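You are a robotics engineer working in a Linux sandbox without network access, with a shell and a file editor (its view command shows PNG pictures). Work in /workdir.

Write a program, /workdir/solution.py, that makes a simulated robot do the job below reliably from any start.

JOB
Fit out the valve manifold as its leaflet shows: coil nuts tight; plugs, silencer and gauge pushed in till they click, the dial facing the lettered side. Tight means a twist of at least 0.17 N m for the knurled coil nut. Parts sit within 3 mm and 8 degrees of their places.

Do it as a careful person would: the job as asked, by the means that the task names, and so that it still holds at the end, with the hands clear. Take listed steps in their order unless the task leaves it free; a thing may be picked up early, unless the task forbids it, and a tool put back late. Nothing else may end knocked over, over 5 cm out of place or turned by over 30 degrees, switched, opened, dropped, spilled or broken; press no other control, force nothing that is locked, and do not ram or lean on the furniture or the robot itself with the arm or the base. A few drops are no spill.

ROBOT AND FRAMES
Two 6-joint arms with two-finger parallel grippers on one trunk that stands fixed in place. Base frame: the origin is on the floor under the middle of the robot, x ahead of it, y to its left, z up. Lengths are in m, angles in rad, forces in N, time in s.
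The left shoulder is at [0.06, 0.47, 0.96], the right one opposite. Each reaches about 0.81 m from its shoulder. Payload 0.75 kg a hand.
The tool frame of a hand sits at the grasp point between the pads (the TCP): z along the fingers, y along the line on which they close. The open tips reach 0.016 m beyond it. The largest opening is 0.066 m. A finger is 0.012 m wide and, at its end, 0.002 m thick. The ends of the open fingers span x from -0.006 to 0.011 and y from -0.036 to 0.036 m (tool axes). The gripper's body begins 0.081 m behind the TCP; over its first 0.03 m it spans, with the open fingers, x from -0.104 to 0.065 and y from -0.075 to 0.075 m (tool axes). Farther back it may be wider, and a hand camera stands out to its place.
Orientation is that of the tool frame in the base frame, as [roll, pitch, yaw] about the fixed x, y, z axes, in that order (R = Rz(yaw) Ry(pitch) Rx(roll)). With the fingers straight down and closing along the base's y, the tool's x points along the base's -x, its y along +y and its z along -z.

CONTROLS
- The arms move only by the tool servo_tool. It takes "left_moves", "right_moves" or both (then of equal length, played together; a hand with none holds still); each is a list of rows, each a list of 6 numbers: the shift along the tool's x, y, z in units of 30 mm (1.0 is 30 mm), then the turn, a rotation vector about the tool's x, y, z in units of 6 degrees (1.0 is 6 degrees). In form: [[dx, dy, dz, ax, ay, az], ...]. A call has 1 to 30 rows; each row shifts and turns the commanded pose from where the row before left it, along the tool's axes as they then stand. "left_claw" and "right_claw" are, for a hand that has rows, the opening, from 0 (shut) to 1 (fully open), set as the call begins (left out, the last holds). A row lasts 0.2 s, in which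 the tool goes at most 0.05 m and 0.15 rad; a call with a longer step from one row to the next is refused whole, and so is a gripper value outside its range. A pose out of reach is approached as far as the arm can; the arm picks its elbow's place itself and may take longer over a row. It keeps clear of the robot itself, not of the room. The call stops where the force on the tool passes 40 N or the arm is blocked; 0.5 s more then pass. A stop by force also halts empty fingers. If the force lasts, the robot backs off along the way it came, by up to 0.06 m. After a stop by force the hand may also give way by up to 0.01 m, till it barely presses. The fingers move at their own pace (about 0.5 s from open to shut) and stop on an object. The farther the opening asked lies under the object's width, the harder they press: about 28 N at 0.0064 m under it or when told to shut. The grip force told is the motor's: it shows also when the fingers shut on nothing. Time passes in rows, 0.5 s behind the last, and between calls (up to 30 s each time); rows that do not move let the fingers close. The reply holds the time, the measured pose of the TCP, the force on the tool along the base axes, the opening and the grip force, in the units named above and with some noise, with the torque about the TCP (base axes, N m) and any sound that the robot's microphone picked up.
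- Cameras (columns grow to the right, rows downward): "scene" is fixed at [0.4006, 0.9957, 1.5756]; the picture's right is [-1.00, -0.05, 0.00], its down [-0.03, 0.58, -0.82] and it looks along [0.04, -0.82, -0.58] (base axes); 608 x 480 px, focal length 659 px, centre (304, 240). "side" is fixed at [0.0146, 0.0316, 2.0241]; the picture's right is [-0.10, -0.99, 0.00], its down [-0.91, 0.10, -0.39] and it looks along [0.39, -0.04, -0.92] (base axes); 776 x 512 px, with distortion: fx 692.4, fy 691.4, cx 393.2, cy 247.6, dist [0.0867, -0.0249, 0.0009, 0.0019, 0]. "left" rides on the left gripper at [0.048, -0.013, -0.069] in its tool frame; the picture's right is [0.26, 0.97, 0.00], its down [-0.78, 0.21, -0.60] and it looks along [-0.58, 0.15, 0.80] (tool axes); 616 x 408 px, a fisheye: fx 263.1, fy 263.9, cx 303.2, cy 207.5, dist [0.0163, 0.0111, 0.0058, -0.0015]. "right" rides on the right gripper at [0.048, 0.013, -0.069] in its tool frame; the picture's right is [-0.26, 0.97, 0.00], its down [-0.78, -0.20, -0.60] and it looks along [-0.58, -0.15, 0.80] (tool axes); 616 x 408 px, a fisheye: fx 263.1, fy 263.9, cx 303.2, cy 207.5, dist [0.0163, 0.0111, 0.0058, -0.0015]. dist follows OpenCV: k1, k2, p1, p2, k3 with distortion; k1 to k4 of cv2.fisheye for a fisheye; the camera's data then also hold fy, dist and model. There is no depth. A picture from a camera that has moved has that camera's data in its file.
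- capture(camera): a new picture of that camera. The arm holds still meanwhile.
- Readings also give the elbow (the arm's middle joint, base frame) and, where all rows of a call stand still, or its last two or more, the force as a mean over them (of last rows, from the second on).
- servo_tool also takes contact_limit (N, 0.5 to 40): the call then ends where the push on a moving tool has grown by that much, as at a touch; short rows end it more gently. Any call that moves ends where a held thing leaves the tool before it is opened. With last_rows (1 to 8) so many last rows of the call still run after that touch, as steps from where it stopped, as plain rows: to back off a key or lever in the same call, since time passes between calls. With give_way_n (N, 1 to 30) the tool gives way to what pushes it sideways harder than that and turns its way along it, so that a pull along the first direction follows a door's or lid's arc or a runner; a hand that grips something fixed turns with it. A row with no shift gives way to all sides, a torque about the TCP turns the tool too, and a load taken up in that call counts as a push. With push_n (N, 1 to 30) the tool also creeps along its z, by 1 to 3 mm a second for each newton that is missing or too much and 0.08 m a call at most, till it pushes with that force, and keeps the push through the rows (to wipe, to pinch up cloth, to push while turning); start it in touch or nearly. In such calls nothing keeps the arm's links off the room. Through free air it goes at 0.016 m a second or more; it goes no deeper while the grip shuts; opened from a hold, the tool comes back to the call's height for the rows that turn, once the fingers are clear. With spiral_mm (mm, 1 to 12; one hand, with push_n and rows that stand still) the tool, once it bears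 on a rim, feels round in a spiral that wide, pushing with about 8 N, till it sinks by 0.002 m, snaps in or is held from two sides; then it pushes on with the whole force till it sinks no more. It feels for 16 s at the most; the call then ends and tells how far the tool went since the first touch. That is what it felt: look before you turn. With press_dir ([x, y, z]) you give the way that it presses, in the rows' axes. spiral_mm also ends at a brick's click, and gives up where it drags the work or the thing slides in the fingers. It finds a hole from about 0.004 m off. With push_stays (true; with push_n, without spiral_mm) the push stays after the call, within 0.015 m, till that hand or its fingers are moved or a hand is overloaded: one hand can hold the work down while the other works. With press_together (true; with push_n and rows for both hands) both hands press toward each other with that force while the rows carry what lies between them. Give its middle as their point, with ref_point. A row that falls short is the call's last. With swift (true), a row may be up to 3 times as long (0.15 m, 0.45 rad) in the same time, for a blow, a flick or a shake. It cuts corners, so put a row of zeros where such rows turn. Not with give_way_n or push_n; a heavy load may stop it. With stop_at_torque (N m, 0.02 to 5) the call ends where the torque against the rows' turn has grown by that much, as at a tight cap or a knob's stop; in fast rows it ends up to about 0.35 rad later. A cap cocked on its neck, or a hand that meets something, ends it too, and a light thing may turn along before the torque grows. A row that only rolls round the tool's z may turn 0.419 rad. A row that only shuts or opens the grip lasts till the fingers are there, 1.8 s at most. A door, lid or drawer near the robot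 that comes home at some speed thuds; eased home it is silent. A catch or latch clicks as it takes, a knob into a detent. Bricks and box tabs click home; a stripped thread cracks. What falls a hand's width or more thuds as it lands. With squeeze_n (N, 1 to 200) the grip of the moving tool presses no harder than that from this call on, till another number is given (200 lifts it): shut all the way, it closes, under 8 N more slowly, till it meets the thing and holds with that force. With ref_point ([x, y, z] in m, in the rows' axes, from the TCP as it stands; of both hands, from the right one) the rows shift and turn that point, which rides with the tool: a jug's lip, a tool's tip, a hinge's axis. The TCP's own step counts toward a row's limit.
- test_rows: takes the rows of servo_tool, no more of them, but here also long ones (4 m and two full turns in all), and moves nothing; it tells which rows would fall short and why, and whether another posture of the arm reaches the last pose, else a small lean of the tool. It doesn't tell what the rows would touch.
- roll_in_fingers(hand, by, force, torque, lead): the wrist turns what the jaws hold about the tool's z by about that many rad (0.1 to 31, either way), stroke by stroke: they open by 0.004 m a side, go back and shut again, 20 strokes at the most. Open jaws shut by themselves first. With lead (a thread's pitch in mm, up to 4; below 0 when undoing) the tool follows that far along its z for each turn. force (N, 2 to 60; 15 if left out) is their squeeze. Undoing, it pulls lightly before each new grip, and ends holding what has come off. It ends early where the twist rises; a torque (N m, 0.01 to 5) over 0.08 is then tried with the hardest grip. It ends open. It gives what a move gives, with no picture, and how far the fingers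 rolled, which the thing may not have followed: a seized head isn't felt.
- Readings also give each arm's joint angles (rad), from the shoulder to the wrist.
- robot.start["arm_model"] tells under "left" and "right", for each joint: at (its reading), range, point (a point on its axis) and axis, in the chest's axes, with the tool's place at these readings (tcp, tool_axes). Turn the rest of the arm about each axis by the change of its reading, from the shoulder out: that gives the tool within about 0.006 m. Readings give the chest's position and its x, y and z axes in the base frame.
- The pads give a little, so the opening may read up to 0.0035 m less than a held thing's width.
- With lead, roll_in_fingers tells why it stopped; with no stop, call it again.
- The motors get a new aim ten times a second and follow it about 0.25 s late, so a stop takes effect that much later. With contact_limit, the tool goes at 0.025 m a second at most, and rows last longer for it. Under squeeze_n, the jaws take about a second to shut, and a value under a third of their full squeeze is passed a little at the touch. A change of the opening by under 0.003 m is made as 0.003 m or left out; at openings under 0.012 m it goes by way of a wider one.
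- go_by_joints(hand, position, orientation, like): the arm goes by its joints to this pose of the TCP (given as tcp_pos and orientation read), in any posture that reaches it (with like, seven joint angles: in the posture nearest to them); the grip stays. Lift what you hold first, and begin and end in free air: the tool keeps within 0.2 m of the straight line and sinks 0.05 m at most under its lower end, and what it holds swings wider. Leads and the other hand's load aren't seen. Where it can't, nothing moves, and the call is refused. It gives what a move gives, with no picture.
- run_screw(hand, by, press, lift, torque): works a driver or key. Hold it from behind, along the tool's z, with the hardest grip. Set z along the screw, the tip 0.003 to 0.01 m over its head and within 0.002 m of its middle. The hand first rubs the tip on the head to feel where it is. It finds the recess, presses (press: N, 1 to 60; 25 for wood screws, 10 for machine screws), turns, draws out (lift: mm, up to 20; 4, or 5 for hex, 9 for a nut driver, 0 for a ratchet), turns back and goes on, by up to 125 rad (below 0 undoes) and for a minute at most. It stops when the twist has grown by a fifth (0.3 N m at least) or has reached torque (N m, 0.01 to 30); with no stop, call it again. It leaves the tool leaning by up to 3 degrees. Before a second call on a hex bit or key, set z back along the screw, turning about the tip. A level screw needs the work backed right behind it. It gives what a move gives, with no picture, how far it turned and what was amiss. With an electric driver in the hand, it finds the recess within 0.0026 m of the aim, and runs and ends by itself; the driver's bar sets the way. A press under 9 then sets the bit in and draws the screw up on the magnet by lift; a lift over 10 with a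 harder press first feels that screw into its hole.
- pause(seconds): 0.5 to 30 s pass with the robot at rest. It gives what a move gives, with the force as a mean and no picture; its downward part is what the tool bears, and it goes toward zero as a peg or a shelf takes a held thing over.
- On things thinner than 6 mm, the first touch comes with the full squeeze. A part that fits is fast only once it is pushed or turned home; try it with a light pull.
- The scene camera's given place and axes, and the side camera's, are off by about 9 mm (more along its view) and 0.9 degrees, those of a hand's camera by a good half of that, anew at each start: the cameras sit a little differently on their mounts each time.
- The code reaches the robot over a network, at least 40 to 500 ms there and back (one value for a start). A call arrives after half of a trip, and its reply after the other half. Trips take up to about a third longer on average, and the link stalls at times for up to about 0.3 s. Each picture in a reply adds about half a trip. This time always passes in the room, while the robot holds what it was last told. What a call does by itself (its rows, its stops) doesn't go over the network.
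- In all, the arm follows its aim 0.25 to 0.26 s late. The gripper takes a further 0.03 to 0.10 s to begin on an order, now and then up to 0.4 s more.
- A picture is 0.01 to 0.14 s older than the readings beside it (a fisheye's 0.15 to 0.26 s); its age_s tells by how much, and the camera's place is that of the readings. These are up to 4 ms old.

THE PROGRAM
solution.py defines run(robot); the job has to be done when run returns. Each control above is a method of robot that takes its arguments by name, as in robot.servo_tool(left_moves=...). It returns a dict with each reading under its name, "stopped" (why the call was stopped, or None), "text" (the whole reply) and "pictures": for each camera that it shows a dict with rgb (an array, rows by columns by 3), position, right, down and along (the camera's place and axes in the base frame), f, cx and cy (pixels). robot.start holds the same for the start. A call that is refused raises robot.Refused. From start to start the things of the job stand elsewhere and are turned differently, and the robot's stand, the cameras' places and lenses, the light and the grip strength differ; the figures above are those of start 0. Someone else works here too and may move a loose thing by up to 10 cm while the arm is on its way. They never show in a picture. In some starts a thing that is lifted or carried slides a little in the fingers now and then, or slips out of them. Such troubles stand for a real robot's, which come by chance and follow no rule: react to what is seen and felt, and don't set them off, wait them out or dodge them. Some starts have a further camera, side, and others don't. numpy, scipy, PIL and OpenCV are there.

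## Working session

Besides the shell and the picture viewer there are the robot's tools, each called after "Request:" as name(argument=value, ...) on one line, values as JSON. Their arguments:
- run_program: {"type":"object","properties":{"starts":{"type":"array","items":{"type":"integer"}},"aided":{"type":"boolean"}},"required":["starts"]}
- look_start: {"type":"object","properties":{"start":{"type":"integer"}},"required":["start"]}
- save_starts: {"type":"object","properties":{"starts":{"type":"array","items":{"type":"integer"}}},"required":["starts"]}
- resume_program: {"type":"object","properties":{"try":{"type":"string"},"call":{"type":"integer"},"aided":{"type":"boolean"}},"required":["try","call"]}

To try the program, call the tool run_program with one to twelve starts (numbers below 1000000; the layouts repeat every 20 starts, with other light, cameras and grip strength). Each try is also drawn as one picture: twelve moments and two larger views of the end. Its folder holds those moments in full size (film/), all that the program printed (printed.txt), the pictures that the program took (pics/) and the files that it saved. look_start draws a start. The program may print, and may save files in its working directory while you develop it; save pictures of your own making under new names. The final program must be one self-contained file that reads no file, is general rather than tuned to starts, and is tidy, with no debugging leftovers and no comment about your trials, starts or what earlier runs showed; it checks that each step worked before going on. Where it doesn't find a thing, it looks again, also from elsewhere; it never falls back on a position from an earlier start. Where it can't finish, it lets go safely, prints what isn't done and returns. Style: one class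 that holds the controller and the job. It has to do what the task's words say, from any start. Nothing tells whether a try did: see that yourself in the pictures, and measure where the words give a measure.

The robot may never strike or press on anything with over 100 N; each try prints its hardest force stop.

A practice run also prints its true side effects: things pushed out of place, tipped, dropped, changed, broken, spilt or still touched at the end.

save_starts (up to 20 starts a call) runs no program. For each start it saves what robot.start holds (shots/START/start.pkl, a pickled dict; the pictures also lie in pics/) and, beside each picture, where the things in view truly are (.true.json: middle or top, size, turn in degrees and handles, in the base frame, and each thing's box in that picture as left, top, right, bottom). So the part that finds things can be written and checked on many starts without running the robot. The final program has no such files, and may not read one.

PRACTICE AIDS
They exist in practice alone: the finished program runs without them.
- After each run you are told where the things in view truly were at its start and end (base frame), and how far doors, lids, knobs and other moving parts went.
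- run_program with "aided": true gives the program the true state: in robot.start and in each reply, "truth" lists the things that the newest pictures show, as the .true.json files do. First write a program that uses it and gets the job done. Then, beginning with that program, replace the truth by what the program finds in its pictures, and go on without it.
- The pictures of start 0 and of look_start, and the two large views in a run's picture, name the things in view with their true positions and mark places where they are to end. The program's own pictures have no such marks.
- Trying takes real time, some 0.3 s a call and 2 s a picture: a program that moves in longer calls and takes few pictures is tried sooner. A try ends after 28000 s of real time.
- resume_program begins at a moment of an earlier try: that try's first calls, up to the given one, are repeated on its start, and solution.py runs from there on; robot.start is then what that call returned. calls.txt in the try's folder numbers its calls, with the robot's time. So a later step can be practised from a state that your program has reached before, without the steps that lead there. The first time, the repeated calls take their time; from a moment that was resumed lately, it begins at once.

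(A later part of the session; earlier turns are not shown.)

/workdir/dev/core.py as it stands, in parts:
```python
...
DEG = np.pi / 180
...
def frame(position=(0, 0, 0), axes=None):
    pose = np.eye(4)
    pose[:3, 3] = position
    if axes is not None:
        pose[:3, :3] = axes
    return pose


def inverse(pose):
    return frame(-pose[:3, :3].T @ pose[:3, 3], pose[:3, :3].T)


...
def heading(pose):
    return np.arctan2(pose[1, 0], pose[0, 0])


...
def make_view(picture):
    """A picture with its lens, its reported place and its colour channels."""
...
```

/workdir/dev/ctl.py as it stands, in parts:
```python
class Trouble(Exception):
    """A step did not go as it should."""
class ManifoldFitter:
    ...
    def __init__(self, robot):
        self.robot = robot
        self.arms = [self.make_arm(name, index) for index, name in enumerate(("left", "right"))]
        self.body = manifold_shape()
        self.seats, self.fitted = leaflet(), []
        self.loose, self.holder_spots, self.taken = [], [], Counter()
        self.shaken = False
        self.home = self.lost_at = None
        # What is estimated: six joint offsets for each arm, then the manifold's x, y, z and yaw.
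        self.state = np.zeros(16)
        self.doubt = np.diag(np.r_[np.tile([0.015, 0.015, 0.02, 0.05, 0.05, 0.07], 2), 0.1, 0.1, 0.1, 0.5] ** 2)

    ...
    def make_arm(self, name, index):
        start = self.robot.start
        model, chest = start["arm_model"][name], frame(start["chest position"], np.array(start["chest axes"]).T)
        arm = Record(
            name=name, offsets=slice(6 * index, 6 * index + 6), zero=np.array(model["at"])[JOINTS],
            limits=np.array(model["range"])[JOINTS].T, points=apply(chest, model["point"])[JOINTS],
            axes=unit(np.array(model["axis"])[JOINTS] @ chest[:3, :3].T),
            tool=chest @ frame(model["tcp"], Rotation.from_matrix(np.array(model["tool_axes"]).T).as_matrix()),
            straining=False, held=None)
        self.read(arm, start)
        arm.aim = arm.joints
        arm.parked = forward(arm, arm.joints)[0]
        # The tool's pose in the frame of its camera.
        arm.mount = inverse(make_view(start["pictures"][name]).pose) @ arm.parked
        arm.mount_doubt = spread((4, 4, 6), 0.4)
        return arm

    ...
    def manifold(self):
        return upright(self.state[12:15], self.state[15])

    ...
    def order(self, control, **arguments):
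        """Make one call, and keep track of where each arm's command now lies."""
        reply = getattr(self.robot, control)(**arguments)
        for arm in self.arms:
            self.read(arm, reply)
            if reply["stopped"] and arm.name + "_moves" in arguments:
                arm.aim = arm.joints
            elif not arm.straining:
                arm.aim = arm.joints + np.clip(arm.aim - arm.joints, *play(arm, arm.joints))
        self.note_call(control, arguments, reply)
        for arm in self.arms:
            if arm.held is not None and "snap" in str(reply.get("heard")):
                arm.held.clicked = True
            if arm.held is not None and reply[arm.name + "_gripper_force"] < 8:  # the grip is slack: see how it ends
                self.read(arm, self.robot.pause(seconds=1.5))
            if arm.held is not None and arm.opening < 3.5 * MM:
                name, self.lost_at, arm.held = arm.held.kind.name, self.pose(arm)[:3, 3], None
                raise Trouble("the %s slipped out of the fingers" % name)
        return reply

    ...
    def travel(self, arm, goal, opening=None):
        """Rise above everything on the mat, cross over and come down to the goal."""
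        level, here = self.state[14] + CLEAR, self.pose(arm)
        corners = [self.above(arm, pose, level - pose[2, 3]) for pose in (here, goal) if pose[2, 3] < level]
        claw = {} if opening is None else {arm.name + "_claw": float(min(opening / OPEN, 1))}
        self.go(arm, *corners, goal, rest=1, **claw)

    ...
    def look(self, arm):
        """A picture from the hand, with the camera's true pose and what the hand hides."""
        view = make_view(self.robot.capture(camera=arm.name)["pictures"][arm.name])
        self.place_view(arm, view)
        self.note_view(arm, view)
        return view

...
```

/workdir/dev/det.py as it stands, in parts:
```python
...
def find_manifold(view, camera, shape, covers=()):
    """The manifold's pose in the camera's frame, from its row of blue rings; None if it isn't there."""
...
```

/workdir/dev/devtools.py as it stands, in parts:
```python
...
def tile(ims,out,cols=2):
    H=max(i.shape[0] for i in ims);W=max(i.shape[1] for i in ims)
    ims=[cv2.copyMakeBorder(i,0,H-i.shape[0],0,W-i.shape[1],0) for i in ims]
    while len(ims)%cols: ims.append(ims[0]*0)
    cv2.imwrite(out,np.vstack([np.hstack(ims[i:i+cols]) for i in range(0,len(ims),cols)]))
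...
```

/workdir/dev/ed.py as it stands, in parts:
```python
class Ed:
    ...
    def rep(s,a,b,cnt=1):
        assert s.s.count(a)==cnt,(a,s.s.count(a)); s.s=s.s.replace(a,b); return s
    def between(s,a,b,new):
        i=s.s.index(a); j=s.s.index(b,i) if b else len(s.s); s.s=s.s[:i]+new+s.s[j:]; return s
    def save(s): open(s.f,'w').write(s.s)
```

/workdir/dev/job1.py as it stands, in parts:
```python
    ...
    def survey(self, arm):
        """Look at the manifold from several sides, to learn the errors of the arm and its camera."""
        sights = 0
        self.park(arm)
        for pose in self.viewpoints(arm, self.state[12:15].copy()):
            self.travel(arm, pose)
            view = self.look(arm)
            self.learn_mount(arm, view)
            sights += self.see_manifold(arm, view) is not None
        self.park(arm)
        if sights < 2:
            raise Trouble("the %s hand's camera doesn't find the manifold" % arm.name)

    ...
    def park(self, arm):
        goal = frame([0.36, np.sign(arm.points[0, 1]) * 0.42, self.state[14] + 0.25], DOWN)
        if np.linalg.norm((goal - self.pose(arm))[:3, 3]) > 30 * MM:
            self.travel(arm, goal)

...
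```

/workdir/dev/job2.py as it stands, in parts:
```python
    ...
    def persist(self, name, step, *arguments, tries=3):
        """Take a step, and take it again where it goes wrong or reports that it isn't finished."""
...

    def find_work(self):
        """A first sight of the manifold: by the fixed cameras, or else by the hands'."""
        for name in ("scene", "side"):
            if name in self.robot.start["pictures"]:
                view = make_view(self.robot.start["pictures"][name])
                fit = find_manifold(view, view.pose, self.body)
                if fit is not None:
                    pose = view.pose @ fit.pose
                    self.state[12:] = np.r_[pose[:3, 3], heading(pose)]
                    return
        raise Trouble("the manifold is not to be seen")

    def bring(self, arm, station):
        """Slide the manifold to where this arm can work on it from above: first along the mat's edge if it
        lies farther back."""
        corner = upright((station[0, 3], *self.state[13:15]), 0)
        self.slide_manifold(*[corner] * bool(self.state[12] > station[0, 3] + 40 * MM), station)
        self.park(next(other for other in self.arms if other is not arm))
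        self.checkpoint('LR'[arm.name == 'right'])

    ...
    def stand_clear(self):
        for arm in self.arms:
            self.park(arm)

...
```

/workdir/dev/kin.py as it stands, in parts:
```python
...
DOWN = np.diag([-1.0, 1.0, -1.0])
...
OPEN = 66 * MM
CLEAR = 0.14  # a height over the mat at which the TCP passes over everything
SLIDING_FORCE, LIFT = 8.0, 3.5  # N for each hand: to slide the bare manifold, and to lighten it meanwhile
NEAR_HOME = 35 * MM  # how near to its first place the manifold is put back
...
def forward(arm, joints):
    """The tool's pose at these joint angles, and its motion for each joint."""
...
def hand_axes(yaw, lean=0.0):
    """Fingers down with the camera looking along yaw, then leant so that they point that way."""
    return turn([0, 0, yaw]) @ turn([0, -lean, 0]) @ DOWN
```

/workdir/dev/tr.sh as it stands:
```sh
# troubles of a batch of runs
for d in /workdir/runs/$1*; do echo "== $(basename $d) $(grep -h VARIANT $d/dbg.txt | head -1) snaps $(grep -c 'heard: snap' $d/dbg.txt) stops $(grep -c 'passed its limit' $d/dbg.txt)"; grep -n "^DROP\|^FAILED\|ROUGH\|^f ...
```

```bash
cd /workdir/dev; python3 - <<'E'
import cv2, numpy as np
from devtools import tile
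d='/workdir/runs/039_start16/pics/'
tile([cv2.imread(d+'000_%s.png'%n) for n in ('scene','side','left','right')],'/tmp/a.jpg')
E
```

```text
(no output)
```

View /tmp/a.jpg

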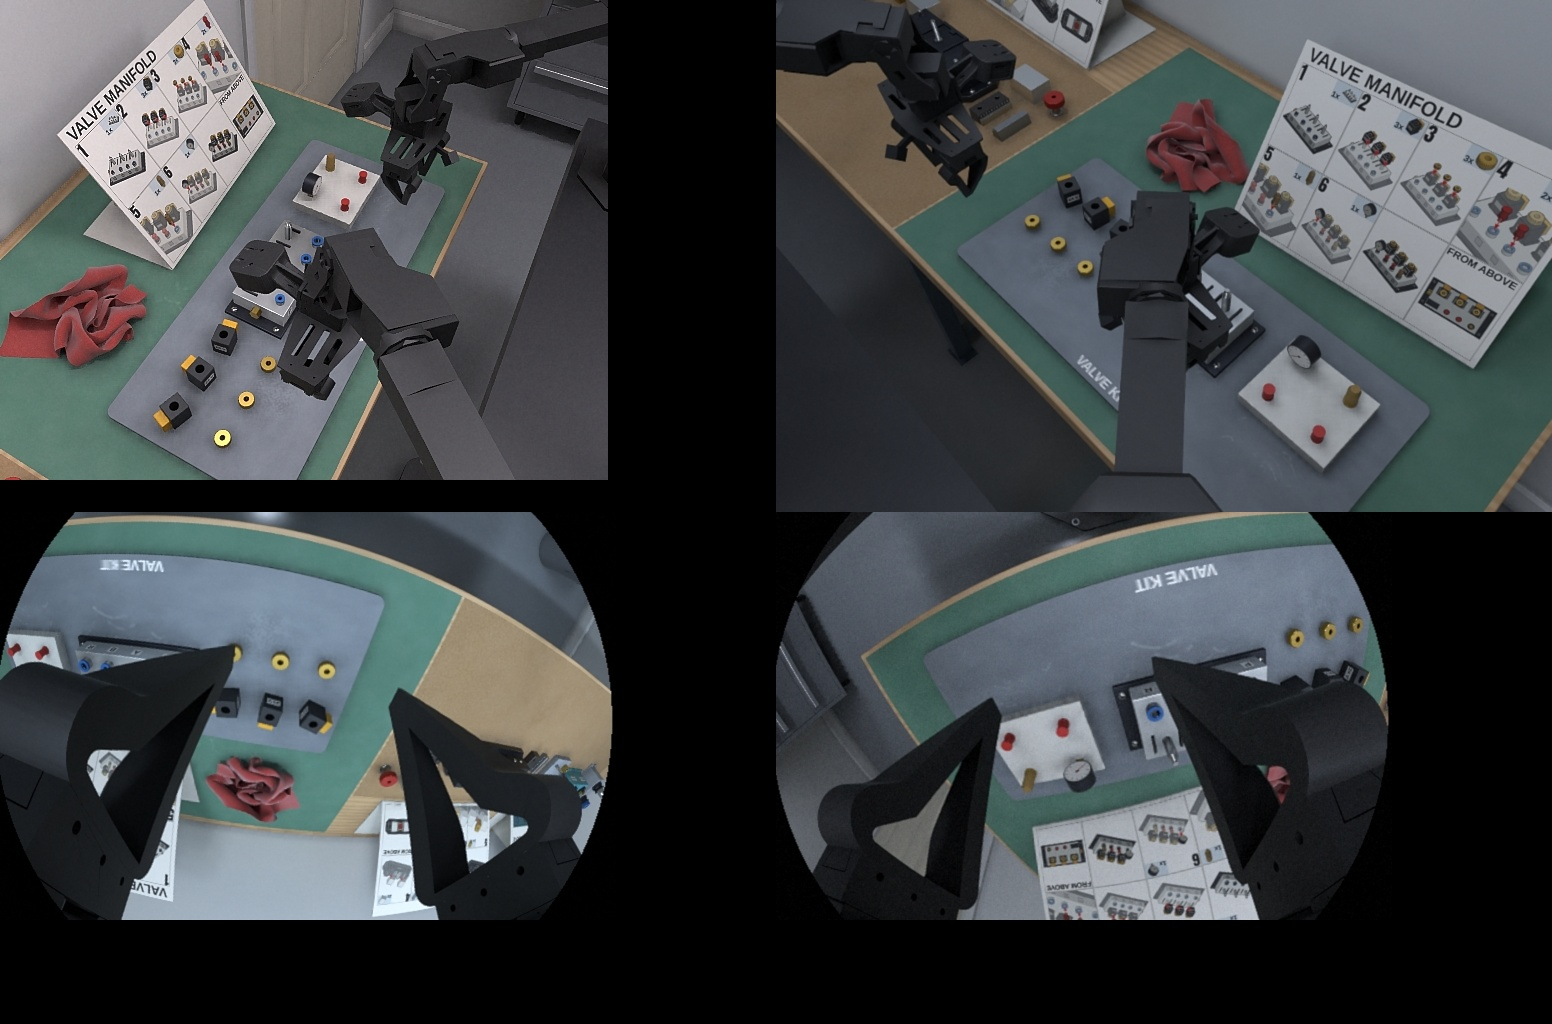

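```bash
cd /workdir/dev; cp job2.py old/job2_c9a.py; cp ctl.py old/ctl_c9a.py; cp det.py old/det_c9a.py; python3 - <<'E'
from ed import Ed
e=Ed('job2.py')
e.between('    def find_work(self):','    def bring(self','''    def first_sights(self):
        """Pictures that may show the manifold: those of the start, then new ones with the hands elsewhere."""
        fixed = [name for name in ("scene", "side") if name in self.robot.start["pictures"]]
        yield from (make_view(self.robot.start["pictures"][name]) for name in fixed)
        for arm in self.arms:
            self.park(arm)
        for (x, y), arm in product(((0.42, 0.04), (0.36, -0.06), (0.42, 0.2), (0.48, 0.1)), self.arms):
            spot = [x, y * np.sign(arm.points[0, 1]), self.state[14] + PARKED]
            self.travel(arm, frame(spot, hand_axes(0, 20 * DEG)), OPEN)
            yield self.look(arm)
            self.park(arm)
            yield from (make_view(self.robot.capture(camera=name)["pictures"][name]) for name in fixed)

    def find_work(self):
        """Get a first sight of the manifold."""
        for view in self.first_sights():
            fit = find_manifold(view, view.pose, self.body)
            if fit is not None:
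                pose = view.pose @ fit.pose
                self.state[12:] = np.r_[pose[:3, 3], heading(pose)]
                return
        raise Trouble("the manifold is not to be seen")

''')
e.rep('''        for arm in self.arms:
            self.persist("surveying", self.survey, arm)
''','''        self.stand_clear()
        for arm in self.arms:
            self.persist("surveying", self.survey, arm)
''')
e.save()
e=Ed('job1.py')
e.rep("self.state[14] + 0.25], DOWN)","self.state[14] + PARKED], DOWN)")
e.rep("""        sights = 0
        self.park(arm)
""","""        sights = 0
""")
e.save()
e=Ed('kin.py')
e.rep("CLEAR = 0.14  # a height over the mat at which the TCP passes over everything\n","CLEAR, PARKED = 0.14, 0.25  # heights over the mat: at which the TCP passes over everything, and at which it waits\n").save()
e=Ed('ctl.py')
e.rep("""        self.state = np.zeros(16)
""","""        # Until the manifold is seen, the mat is taken to lie well under the hands.
        self.state = np.r_[np.zeros(14), min(robot.start[arm.name + "_tcp_pos"][2] for arm in self.arms) - PARKED, 0]
""")
e.rep("""        arm.parked = forward(arm, arm.joints)[0]
        # The tool's pose in the frame of its camera.
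        arm.mount = inverse(make_view(start["pictures"][name]).pose) @ arm.parked
""","""        # The tool's pose in the frame of its camera.
        arm.mount = inverse(make_view(start["pictures"][name]).pose) @ forward(arm, arm.joints)[0]
""")
e.save()
E
grep -n "parked" *.py | grep -v "^[atexb][0-9a-z]*.py\|core" ; sh tr.sh 039 40 | cut -c1-100 | head -230
```

```text
== 039_start1  snaps 4 stops 0
356:DROP coil nut 1 [458. 149. 885.]
357: #178 heard: thud
359:fitting the coil nut 2: the coil nut slipped out of the fingers
462:fitting the coil nut 2: the coil nut isn't on its thread
538:fitting the coil nut 3: the coil nut isn't where it was
548:fitting the coil nut 3: the coil nut isn't where it was
558:fitting the coil nut 3: the coil nut isn't where it was
568:fitting the coil nut 3: the coil nut isn't where it was
578:fitting the coil nut 3: the coil nut isn't where it was
588:fitting the coil nut 3: the coil nut isn't where it was
589:FAILED fitting the coil nut 3 doesn't succeed
768:DROP plug 0 [ 527. -286.  831.]
771:fitting the plug in port B: the plug slipped out of the fingers
837:DROP silencer 0 [ 597. -278.  838.]
840:fitting the silencer in port R: the silencer slipped out of the fingers
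== 039_start16  snaps 0 stops 0
1:finding the manifold: the manifold is not to be seen
2:finding the manifold: the manifold is not to be seen
3:finding the manifold: the manifold is not to be seen
4:Given up: finding the manifold doesn't succeed
5:clearing the hands: a place is out of the left arm's reach
6:clearing the hands: a place is out of the left arm's reach
7:clearing the hands: a place is out of the left arm's reach
8:Given up: clearing the hands doesn't succeed
9:Not done: coil 1
10:Not done: coil 2
11:Not done: coil 3
12:Not done: coil nut 1
13:Not done: coil nut 2
14:Not done: coil nut 3
15:Not done: plug in port A
16:Not done: plug in port B
17:Not done: silencer in port R
18:Not done: gauge in port P
== 039_start2  snaps 3 stops 1
206:DROP coil 2 [430. 106. 869.]
361:DROP coil nut 0 [482. 196. 806.]
364:fitting the coil nut 2: the coil nut slipped out of the fingers
388:fitting the coil nut 2: the coil nut isn't where it was
398:fitting the coil nut 2: the coil nut isn't where it was
408:fitting the coil nut 2: the coil nut isn't where it was
418:fitting the coil nut 2: the coil nut isn't where it was
428:fitting the coil nut 2: the coil nut isn't where it was
438:fitting the coil nut 2: the coil nut isn't where it was
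439:FAILED fitting the coil nut 2 doesn't succeed
452:fitting the coil nut 3: the fingers didn't get round the coil nut
466:DROP coil nut 0 [488. 258. 810.]
469:fitting the coil nut 3: the coil nut slipped out of the fingers
648:DROP plug 0 [ 513. -216.  833.]
651:fitting the plug in port A: the plug slipped out of the fingers
746:DROP plug 0 [ 517. -291.  833.]
749:fitting the plug in port B: the plug slipped out of the fingers
896:DROP silencer 0 [ 585. -288.  837.]
899:fitting the silencer in port R: the silencer slipped out of the fingers
938:fitting the silencer in port R: the silencer isn't where it was
960:fitting the silencer in port R: the silencer isn't where it was
982:fitting the silencer in port R: the silencer isn't where it was
1009:DROP silencer 1 [ 463. -203.  890.]
1010: #524 heard: thud
1012:fitting the silencer in port R: the silencer slipped out of the fingers
1041:plan False ROUGH 108.32 [-0.01  0.    0.01 -1.1   1.35 -1.04] [ 0.47 -0.19  0.76]
1058:FAILED fitting the silencer in port R doesn't succeed
== 039_start23  snaps 1 stops 4
163:DROP coil 0 [565. 133. 819.]
166:fitting the coil 1: the coil slipped out of the fingers
197:DROP coil 0 [570. 136. 819.]
200:fitting the coil 1: the coil slipped out of the fingers
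232:fitting the coil 1: the coil slipped out of the fingers
312:fitting the coil 2: the coil isn't where it was
379:fitting the coil 2: the coil slipped out of the fingers
408:FAILED fitting the coil 2 doesn't succeed
413:fitting the coil 3: the coil isn't where it was
463:DROP coil nut 2 [429.  43. 904.]
466:fitting the coil nut 1: the coil nut slipped out of the fingers
496:DROP coil nut 2 [423.  45. 900.]
499:fitting the coil nut 1: the coil nut slipped out of the fingers
635:fitting the coil nut 2: the left arm was stopped: stopped in row 5 (left hand): the force on the
645:fitting the coil nut 2: the left arm was stopped: stopped in row 5 (left hand): the force on the
723:fitting the coil nut 3: the coil nut lies where the hand can't take it
728:fitting the coil nut 3: the coil nut lies where the hand can't take it
735:fitting the coil nut 3: the coil nut lies where the hand can't take it
742:fitting the coil nut 3: the coil nut lies where the hand can't take it
750:fitting the coil nut 3: the coil nut lies where the hand can't take it
757:fitting the coil nut 3: the coil nut lies where the hand can't take it
764:fitting the coil nut 3: the coil nut lies where the hand can't take it
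771:fitting the coil nut 3: the coil nut lies where the hand can't take it
772:FAILED fitting the coil nut 3 doesn't succeed
862:DROP plug 0 [ 514. -213.  835.]
865:fitting the plug in port A: the plug slipped out of the fingers
984:FAILED fitting the plug in port A doesn't succeed
1115:FAILED fitting the plug in port B doesn't succeed
1127:DROP silencer 1 [ 485. -203.  886.]
1128: #694 heard: thud, thud
1130:fitting the silencer in port R: the silencer slipped out of the fingers
1181:fitting the silencer in port R: no silencer is to be seen
1225:fitting the silencer in port R: no silencer is to be seen
1268:fitting the silencer in port R: no silencer is to be seen
1314:fitting the silencer in port R: no silencer is to be seen
1356:fitting the silencer in port R: no silencer is to be seen
1398:fitting the silencer in port R: no silencer is to be seen
1399:FAILED fitting the silencer in port R doesn't succeed
1411:DROP gauge 0 [ 587. -212.  853.]
1414:fitting the gauge in port P: the gauge slipped out of the fingers
== 039_start27  snaps 4 stops 0
159:DROP coil 0 [574. 132. 823.]
162:fitting the coil 1: the coil slipped out of the fingers
193:DROP coil 0 [578. 132. 824.]
196:fitting the coil 1: the coil slipped out of the fingers
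658:DROP plug 0 [ 524. -217.  833.]
661:fitting the plug in port A: the plug slipped out of the fingers
694:DROP plug 0 [ 518. -244.  836.]
697:fitting the plug in port A: the plug slipped out of the fingers
== 039_start31  snaps 4 stops 0
280:DROP coil nut 0 [485. 128. 812.]
283:fitting the coil nut 1: the coil nut slipped out of the fingers
390:DROP coil nut 0 [487. 194. 810.]
393:fitting the coil nut 2: the coil nut slipped out of the fingers
566:fitting the coil nut 3: the coil nut slipped out of the fingers
581:fitting the coil nut 3: the coil nut slipped out of the fingers
653:FAILED fitting the coil nut 3 doesn't succeed
== 039_start4  snaps 1 stops 0
348:DROP coil nut 0 [491. 197. 810.]
351:fitting the coil nut 2: the coil nut slipped out of the fingers
612:DROP plug 2 [395. -41. 879.]
615:fitting the plug in port A: the plug slipped out of the fingers
640:plan False ROUGH 186.89 [-0.   -0.01 -0.02  0.11  0.45  2.63] [ 0.42 -0.1   0.8 ]
643:fitting the plug in port A: the plug isn't where it was
735:FAILED fitting the plug in port A doesn't succeed
866:FAILED fitting the plug in port B doesn't succeed
912:DROP gauge 1 [488. -97. 888.]
915:fitting the gauge in port P: the gauge slipped out of the fingers
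946:fitting the gauge in port P: the gauge lies where the hand can't take it
965:fitting the gauge in port P: the gauge lies where the hand can't take it
993:fitting the gauge in port P: the gauge lies where the hand can't take it
1012:fitting the gauge in port P: the gauge lies where the hand can't take it
1031:fitting the gauge in port P: the gauge lies where the hand can't take it
1064:fitting the gauge in port P: the gauge lies where the hand can't take it
1065:FAILED fitting the gauge in port P doesn't succeed
== 039_start40  snaps 2 stops 0
491:fitting the coil nut 3: the coil nut isn't on its thread
674:DROP plug 2 [400. -79. 877.]
675: #364 heard: thud
677:fitting the plug in port B: the plug slipped out of the fingers
715:fitting the plug in port B: no plug is to be seen
743:fitting the plug in port B: no plug is to be seen
770:fitting the plug in port B: no plug is to be seen
799:fitting the plug in port B: no plug is to be seen
827:fitting the plug in port B: no plug is to be seen
856:fitting the plug in port B: no plug is to be seen
857:FAILED fitting the plug in port B doesn't succeed
869:DROP silencer 0 [ 590. -290.  835.]
871: #547 heard: thud
872:fitting the silencer in port R: the silencer slipped out of the fingers
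873: #548 heard: thud
926:fitting the silencer in port R: no silencer is to be seen
985:fitting the silencer in port R: no silencer is to be seen
1042:fitting the silencer in port R: no silencer is to be seen
1098:fitting the silencer in port R: no silencer is to be seen
1152:fitting the silencer in port R: no silencer is to be seen
1208:fitting the silencer in port R: no silencer is to be seen
1209:FAILED fitting the silencer in port R doesn't succeed
== 039_start58  snaps 3 stops 2
152:fitting the coil 1: the coil isn't where it was
699:DROP plug 1 [ 443. -160.  886.]
700: #387 heard: thud
702:fitting the plug in port B: the plug slipped out of the fingers
755:fitting the plug in port B: the plug slipped out of the fingers
781:plan False ROUGH 124.16 [-0.01  0.   -0.   -1.75  0.65 -1.82] [ 0.41 -0.1   0.79]
790: #428 heard: thud
791:fitting the plug in port B: the plug slipped out of the fingers
814:fitting the plug in port B: no plug is to be seen
839:fitting the plug in port B: no plug is to be seen
867:fitting the plug in port B: no plug is to be seen
868:FAILED fitting the plug in port B doesn't succeed
921:DROP gauge 2 [389.  -2. 891.]
924:fitting the gauge in port P: the gauge slipped out of the fingers
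== 039_start6  snaps 2 stops 0
194:DROP coil 1 [520. 167. 886.]
195: #84 heard: thud
197:fitting the coil 2: the coil slipped out of the fingers
238:DROP coil 0 [567. 126. 819.]
241:fitting the coil 2: the coil slipped out of the fingers
344:DROP coil nut 1 [441.  65. 888.]
347:fitting the coil nut 1: the coil nut slipped out of the fingers
367:fitting the coil nut 1: the coil nut lies where the hand can't take it
375:fitting the coil nut 1: the coil nut lies where the hand can't take it
383:fitting the coil nut 1: the coil nut lies where the hand can't take it
392:fitting the coil nut 1: the coil nut lies where the hand can't take it
400:fitting the coil nut 1: the coil nut lies where the hand can't take it
409:fitting the coil nut 1: the coil nut lies where the hand can't take it
410:FAILED fitting the coil nut 1 doesn't succeed
651:DROP plug 2 [399. -41. 876.]
654:fitting the plug in port A: the plug slipped out of the fingers
682:plan False ROUGH 115.4 [-0.01  0.    0.01  1.52  0.97  1.53] [ 0.42 -0.06  0.79]
689:fitting the plug in port A: the plug isn't where it was
704:plan False ROUGH 116.95 [-0.01  0.    0.01  1.49  0.95  1.56] [ 0.42 -0.06  0.79]
711:fitting the plug in port A: the plug isn't where it was
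726:plan False ROUGH 117.53 [-0.01  0.    0.01  1.49  0.96  1.55] [ 0.42 -0.06  0.79]
733:fitting the plug in port A: the plug isn't where it was
746:plan False ROUGH 116.46 [-0.01  0.    0.   -1.07  1.27 -1.08] [ 0.42 -0.06  0.79]
783:DROP plug 0 [ 422. -233.  815.]
786:fitting the plug in port A: the plug slipped out of the fingers
803:FAILED fitting the plug in port A doesn't succeed
849:DROP silencer 1 [ 438. -159.  887.]
850: #467 heard: thud
852:fitting the silencer in port R: the silencer slipped out of the fingers
913:DROP gauge 0 [ 598. -203.  849.]
916:fitting the gauge in port P: the gauge slipped out of the fingers
969:fitting the gauge in port P: the gauge isn't where it was
988:plan False ROUGH 87.63 [-0.01  0.    0.03  2.27 -0.45  1.62] [ 0.44 -0.2   0.76]
1188:fitting the gauge in port P: the gauge isn't where it was
1212:fitting the gauge in port P: the gauge isn't where it was
1236:fitting the gauge in port P: the gauge isn't where it was
1237:FAILED fitting the gauge in port P doesn't succeed
== 039_start62  snaps 3 stops 0
199:DROP coil 0 [569. 192. 820.]
202:fitting the coil 2: the coil slipped out of the fingers
268:DROP coil 0 [563. 258. 820.]
271:fitting the coil 3: the coil slipped out of the fingers
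409:fitting the coil nut 2: the coil nut isn't where it was
498:DROP coil nut 1 [460. 196. 886.]
501:fitting the coil nut 3: the coil nut slipped out of the fingers
616:FAILED fitting the coil nut 3 doesn't succeed
752:DROP plug 2 [397. -87. 876.]
755:fitting the plug in port B: the plug slipped out of the fingers
790:DROP silencer 0 [ 587. -291.  837.]
792: #442 heard: thud
793:fitting the silencer in port R: the silencer slipped out of the fingers
854:fitting the silencer in port R: no silencer is to be seen
```

```bash
cd /workdir; cat > dev/v.sh <<'E'
# v.sh RUN_startS A B
sed -n $2,$3p /workdir/runs/$1/dbg.txt | grep -v "^absorb\|manifold sup" | cut -c1-${4:-170}
E
cat > dev/pic.py <<'E'
# pic.py RUN cols scale fitnumbers... : tiles crops round the green outline
import sys,cv2,numpy as np
from devtools import tile
run,cols,half=sys.argv[1],int(sys.argv[2]),int(sys.argv[3]); ims=[]
for n in sys.argv[4:]:
    r=run
    if ':' in n: r,n=n.split(':'); r=run.split('_')[0]+'_start'+r
    im=cv2.imread('/workdir/runs/%s/fit%03d.jpg'%(r,int(n)))
    m=(im[...,1].astype(int)-np.maximum(im[...,0],im[...,2])>110); ys,xs=np.nonzero(m)
    cy,cx=(int(np.median(ys)),int(np.median(xs))) if len(ys) else (400,600)
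    im=cv2.copyMakeBorder(im,half,half,half,half,0)[cy:cy+2*half,cx:cx+2*half].copy()
    im=cv2.resize(im,(1500//cols,1500//cols)) if 2*half>1500//cols else im
    cv2.putText(im,r[9:]+':'+n,(5,20),0,0.7,(0,255,255),2); ims.append(im)
tile(ims,'/tmp/a.jpg',cols)
E
sh dev/v.sh 039_start2 361 452
```

```text
DROP coil nut 0 [482. 196. 806.]
 #180[399] l servo 2 claw=0.51 p [482.5 196.1 806.1] F [-11   8   0] w 33.8 g 0 Tz -0.01 
 #181[401] l servo 4 claw=0.00 p [482.3 195.4 806.1] F [-4  4  2] w 0.0 g 26 Tz 0.02 
fitting the coil nut 2: the coil nut slipped out of the fingers
 #182[402] l servo 2 claw=0.24 p [482.5 195.5 806. ] F [-5  3  1] w 16.0 g 0 Tz -0.02 
 #183[404] l servo 5  p [483.5 195.2 849.4] F [ 1 -1 -6] w 16.0 g 0 Tz -0.05 
fit051 seated coil nut sup 0.0  0 [426.94 106.   831.4 ] [11.84 -0.03 -0.79]
SEATED coil nut 2 [-0.01 -0.02  9.   12.    0.   -0.  ]
 #185[410] l servo 21 claw=1.00 p [355.8 157.7 896.8] F [ 8 -7 -2] w 66.1 g 0 Tz -0.03 
fit053 seated coil nut sup 0.04 0.16 123 [422.12 100.15 835.13] [  9.97 -13.3   -0.71]
SEATED coil nut 2 [ -4.23  -4.71  10.05  10.33 -13.08   0.17]
 #187[415] l servo 10 claw=1.00 p [330.2 115.4 916.2] F [-4 10  0] w 66.1 g 0 Tz -0.09 
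fit055 seated coil nut sup 0.14 0.25 159 [426.93 105.01 834.81] [-0.31 35.01 -0.97]
SEATED coil nut 2 [ 0.18 -0.02 10.19 -0.3  35.16 -0.05]
 #189[420] l servo 10 claw=1.00 p [405.  243.3 936.2] F [ 9 -7 -2] w 66.1 g 0 Tz 0.02 
 #191[427] l servo 9 claw=1.00 p [484.1 234.  820.8] F [ 2 -2  4] w 66.1 g 0 Tz -0.01 
fit056 coil nut sup 0.8 0.99 132 [484.07 233.36 742.07] [0.47 4.68 0.27]
spot coil nut [484.07 233.36 742.07] 4.71 0.8 0.99 132
plan False  193.7 [ 0.  0. -0.  0. -0.  0.] [0.49 0.23 0.76]
 #193[447] l servo 20 claw=0.58 p [480.8 233.6 791.8] F [ 2 -2  4] w 38.0 g 0 Tz -0.02 
fit057 coil nut sup 0.53 0.99 165 [483.8  232.73 757.87] [-141.47 -110.1     3.76]
fitting the coil nut 2: the coil nut isn't where it was
 #195[450] l servo 2 claw=0.82 p [480.3 234.1 790.6] F [ 2 -1  4] w 54.0 g 0 Tz 0.00 
 #196[451] l servo 5  p [483.  234.4 833.6] F [ 0  1 -6] w 54.0 g 0 Tz -0.02 
 #197[456] l servo 16 claw=1.00 p [406.5 277.5 937.8] F [10 -4  1] w 66.1 g 0 Tz 0.02 
 #199[465] l servo 9 claw=1.00 p [477.4 232.8 818.1] F [ 2 -1  5] w 66.1 g 0 Tz -0.03 
fit058 coil nut sup 0.84 1.0 131 [484.4  233.31 741.69] [1.12 5.33 2.33]
spot coil nut [484.4  233.31 741.69] 5.44 0.84 1.0 131
plan False  193.85 [ 0.  0. -0.  0. -0.  0.] [0.49 0.23 0.76]
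 #201[488] l servo 20 claw=0.58 p [487.3 231.7 794.4] F [ 3 -3  4] w 38.0 g 0 Tz -0.04 
fit059 coil nut sup 0.55 0.99 167 [483.84 232.77 757.72] [-140.1  -111.61    5.39]
fitting the coil nut 2: the coil nut isn't where it was
 #203[490] l servo 2 claw=0.82 p [486.7 232.  793.1] F [-1  0  3] w 54.0 g 0 Tz 0.01 
 #204[492] l servo 5  p [488.6 233.8 837.4] F [ 0  0 -6] w 54.0 g 0 Tz 0.04 
 #205[496] l servo 14 claw=1.00 p [405.7 277.3 937.3] F [10 -6  0] w 66.1 g 0 Tz -0.07 
 #207[505] l servo 10 claw=1.00 p [482.  235.6 820.2] F [ 2 -2  4] w 66.1 g 0 Tz -0.02 
fit060 coil nut sup 0.79 0.99 132 [484.99 233.43 740.35] [ 5.18  2.39 57.69]
spot coil nut [484.99 233.43 740.35] 5.47 0.79 0.99 132
plan False  193.54 [ 0. -0. -0.  0. -0.  0.] [0.49 0.23 0.76]
 #209[531] l servo 19 claw=0.58 p [485.  232.2 791.5] F [0 0 4] w 38.0 g 0 Tz -0.02 
fit061 coil nut sup 0.4 0.98 169 [485.14 228.57 752.88] [-123.24 -116.13   -2.61]
fitting the coil nut 2: the coil nut isn't where it was
 #211[533] l servo 2 claw=0.82 p [484.8 232.4 791. ] F [-1  0  3] w 54.0 g 0 Tz -0.05 
 #212[535] l servo 5  p [484.2 233.  832.5] F [-2  1 -7] w 54.0 g 0 Tz 0.01 
 #213[539] l servo 14 claw=1.00 p [409.3 276.4 939.8] F [10 -6  0] w 66.1 g 0 Tz -0.07 
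 #215[548] l servo 9 claw=1.00 p [483.3 236.6 818.1] F [ 3 -2  4] w 66.1 g 0 Tz -0.02 
fit062 coil nut sup 0.81 0.99 132 [484.71 233.08 741.14] [0.29 4.27 0.46]
spot coil nut [484.71 233.08 741.14] 4.28 0.81 0.99 132
plan False  193.94 [ 0. -0. -0.  0. -0. -0.] [0.49 0.23 0.76]
 #217[567] l servo 18 claw=0.58 p [485.9 234.6 793.7] F [ 0 -1  4] w 38.0 g 0 Tz -0.02 
fit063 coil nut sup 0.55 1.0 168 [483.86 232.74 758.  ] [-126.13 -128.21    1.58]
fitting the coil nut 2: the coil nut isn't where it was
 #219[569] l servo 2 claw=0.82 p [485.5 235.  792.4] F [-1  1  3] w 54.0 g 0 Tz 0.03 
 #220[571] l servo 5  p [485.6 236.5 836.5] F [-1  1 -6] w 54.0 g 0 Tz 0.00 
 #221[575] l servo 13 claw=1.00 p [406.6 277.2 938.2] F [10 -4  0] w 66.1 g 0 Tz 0.00 
 #223[583] l servo 9 claw=1.00 p [482.4 233.1 819.9] F [ 3 -2  4] w 66.1 g 0 Tz -0.06 
fit064 coil nut sup 0.82 0.97 146 [490.83 230.23 736.64] [ -0.84 -27.24 -76.84]
spot coil nut [490.83 230.23 736.64] 25.21 0.82 0.97 146
plan False  201.39 [ 0.  0. -0.  0. -0.  0.] [0.49 0.23 0.75]
 #225[604] l servo 20 claw=0.58 p [481.6 236.9 788.4] F [1 0 5] w 38.0 g 0 Tz -0.09 
fit065 coil nut sup 0.4 0.92 145 [481.21 234.2  756.46] [110.55 104.22   3.51]
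fitting the coil nut 2: the coil nut isn't where it was
 #227[606] l servo 2 claw=0.82 p [481.1 237.2 787.8] F [3 0 4] w 54.0 g 0 Tz -0.08 
 #228[608] l servo 5  p [481.3 236.9 833. ] F [-1  1 -8] w 54.0 g 0 Tz 0.09 
 #229[612] l servo 15 claw=1.00 p [406.  278.2 936. ] F [11 -5 -2] w 66.1 g 0 Tz 0.02 
 #231[620] l servo 10 claw=1.00 p [482.2 236.  820.2] F [ 2 -1  4] w 66.1 g 0 Tz 0.00 
fit066 coil nut sup 0.83 0.97 137 [491.87 233.55 735.14] [-33.43 -15.95 172.45]
spot coil nut [491.87 233.55 735.14] 24.23 0.83 0.97 137
plan False  131.01 [ 0.01  0.   -0.   -0.   -0.87  0.  ] [0.49 0.23 0.75]
 #233[642] l servo 28 claw=0.58 p [487.5 237.6 789.2] F [ 3 -1  4] w 38.0 g 0 Tz -0.23 
fit067 coil nut sup 0.38 0.94 154 [478.89 231.91 759.06] [140.67  98.49  31.15]
fitting the coil nut 2: the coil nut isn't where it was
FAILED fitting the coil nut 2 doesn't succeed
CHECKPOINT coilnut2 call 234 clock 7978
 #235[644] l servo 2 claw=0.82 p [487.2 237.3 788.8] F [1 0 4] w 54.0 g 0 Tz -0.14 
 #236[646] l servo 5  p [487.8 237.9 831.5] F [-1  0 -6] w 54.0 g 0 Tz 0.21 
plan True  4.42 [-0.    0.    0.02  0.    3.14  0.  ] [0.49 0.26 0.74]
 #237[655] l servo 26 claw=0.58 p [489.6 260.3 793.2] F [0 0 3] w 38.0 g 0 Tz -0.09 
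fit068 coil nut sup 0.95 0.99 132 [487.84 259.61 746.08] [ -0.08  -0.01 -31.46]
 #239[658] l servo 7  p [487.6 259.2 772.8] F [-9  5 12] w 38.0 g 0 Tz -0.13 
fit069 coil nut sup 0.98 1.0 133 [487.8  259.41 746.3 ] [ -0.16  -0.04 -31.72]
   pick miss [ 0.06 -0.36 -6.94  0.15  0.31  0.09]
 #241[660] l servo 5  p [488.9 259.  772.2] F [-6  5 27] w 38.0 g 0 Tz -0.34 
   pick miss [-1.19  0.22 -6.32  0.1  -0.24  0.63]
 #242[662] l servo 5  p [489.3 258.8 772.2] F [-14   7  30] w 38.0 g 0 Tz -0.40 
fitting the coil nut 3: the fingers didn't get round the coil nut
```

```bash
cd /workdir/dev; python3 pic.py 039_start2 4 150 56 57 58 59 60 61 64 65 66 67 68 69
```

```text
(no output)
```

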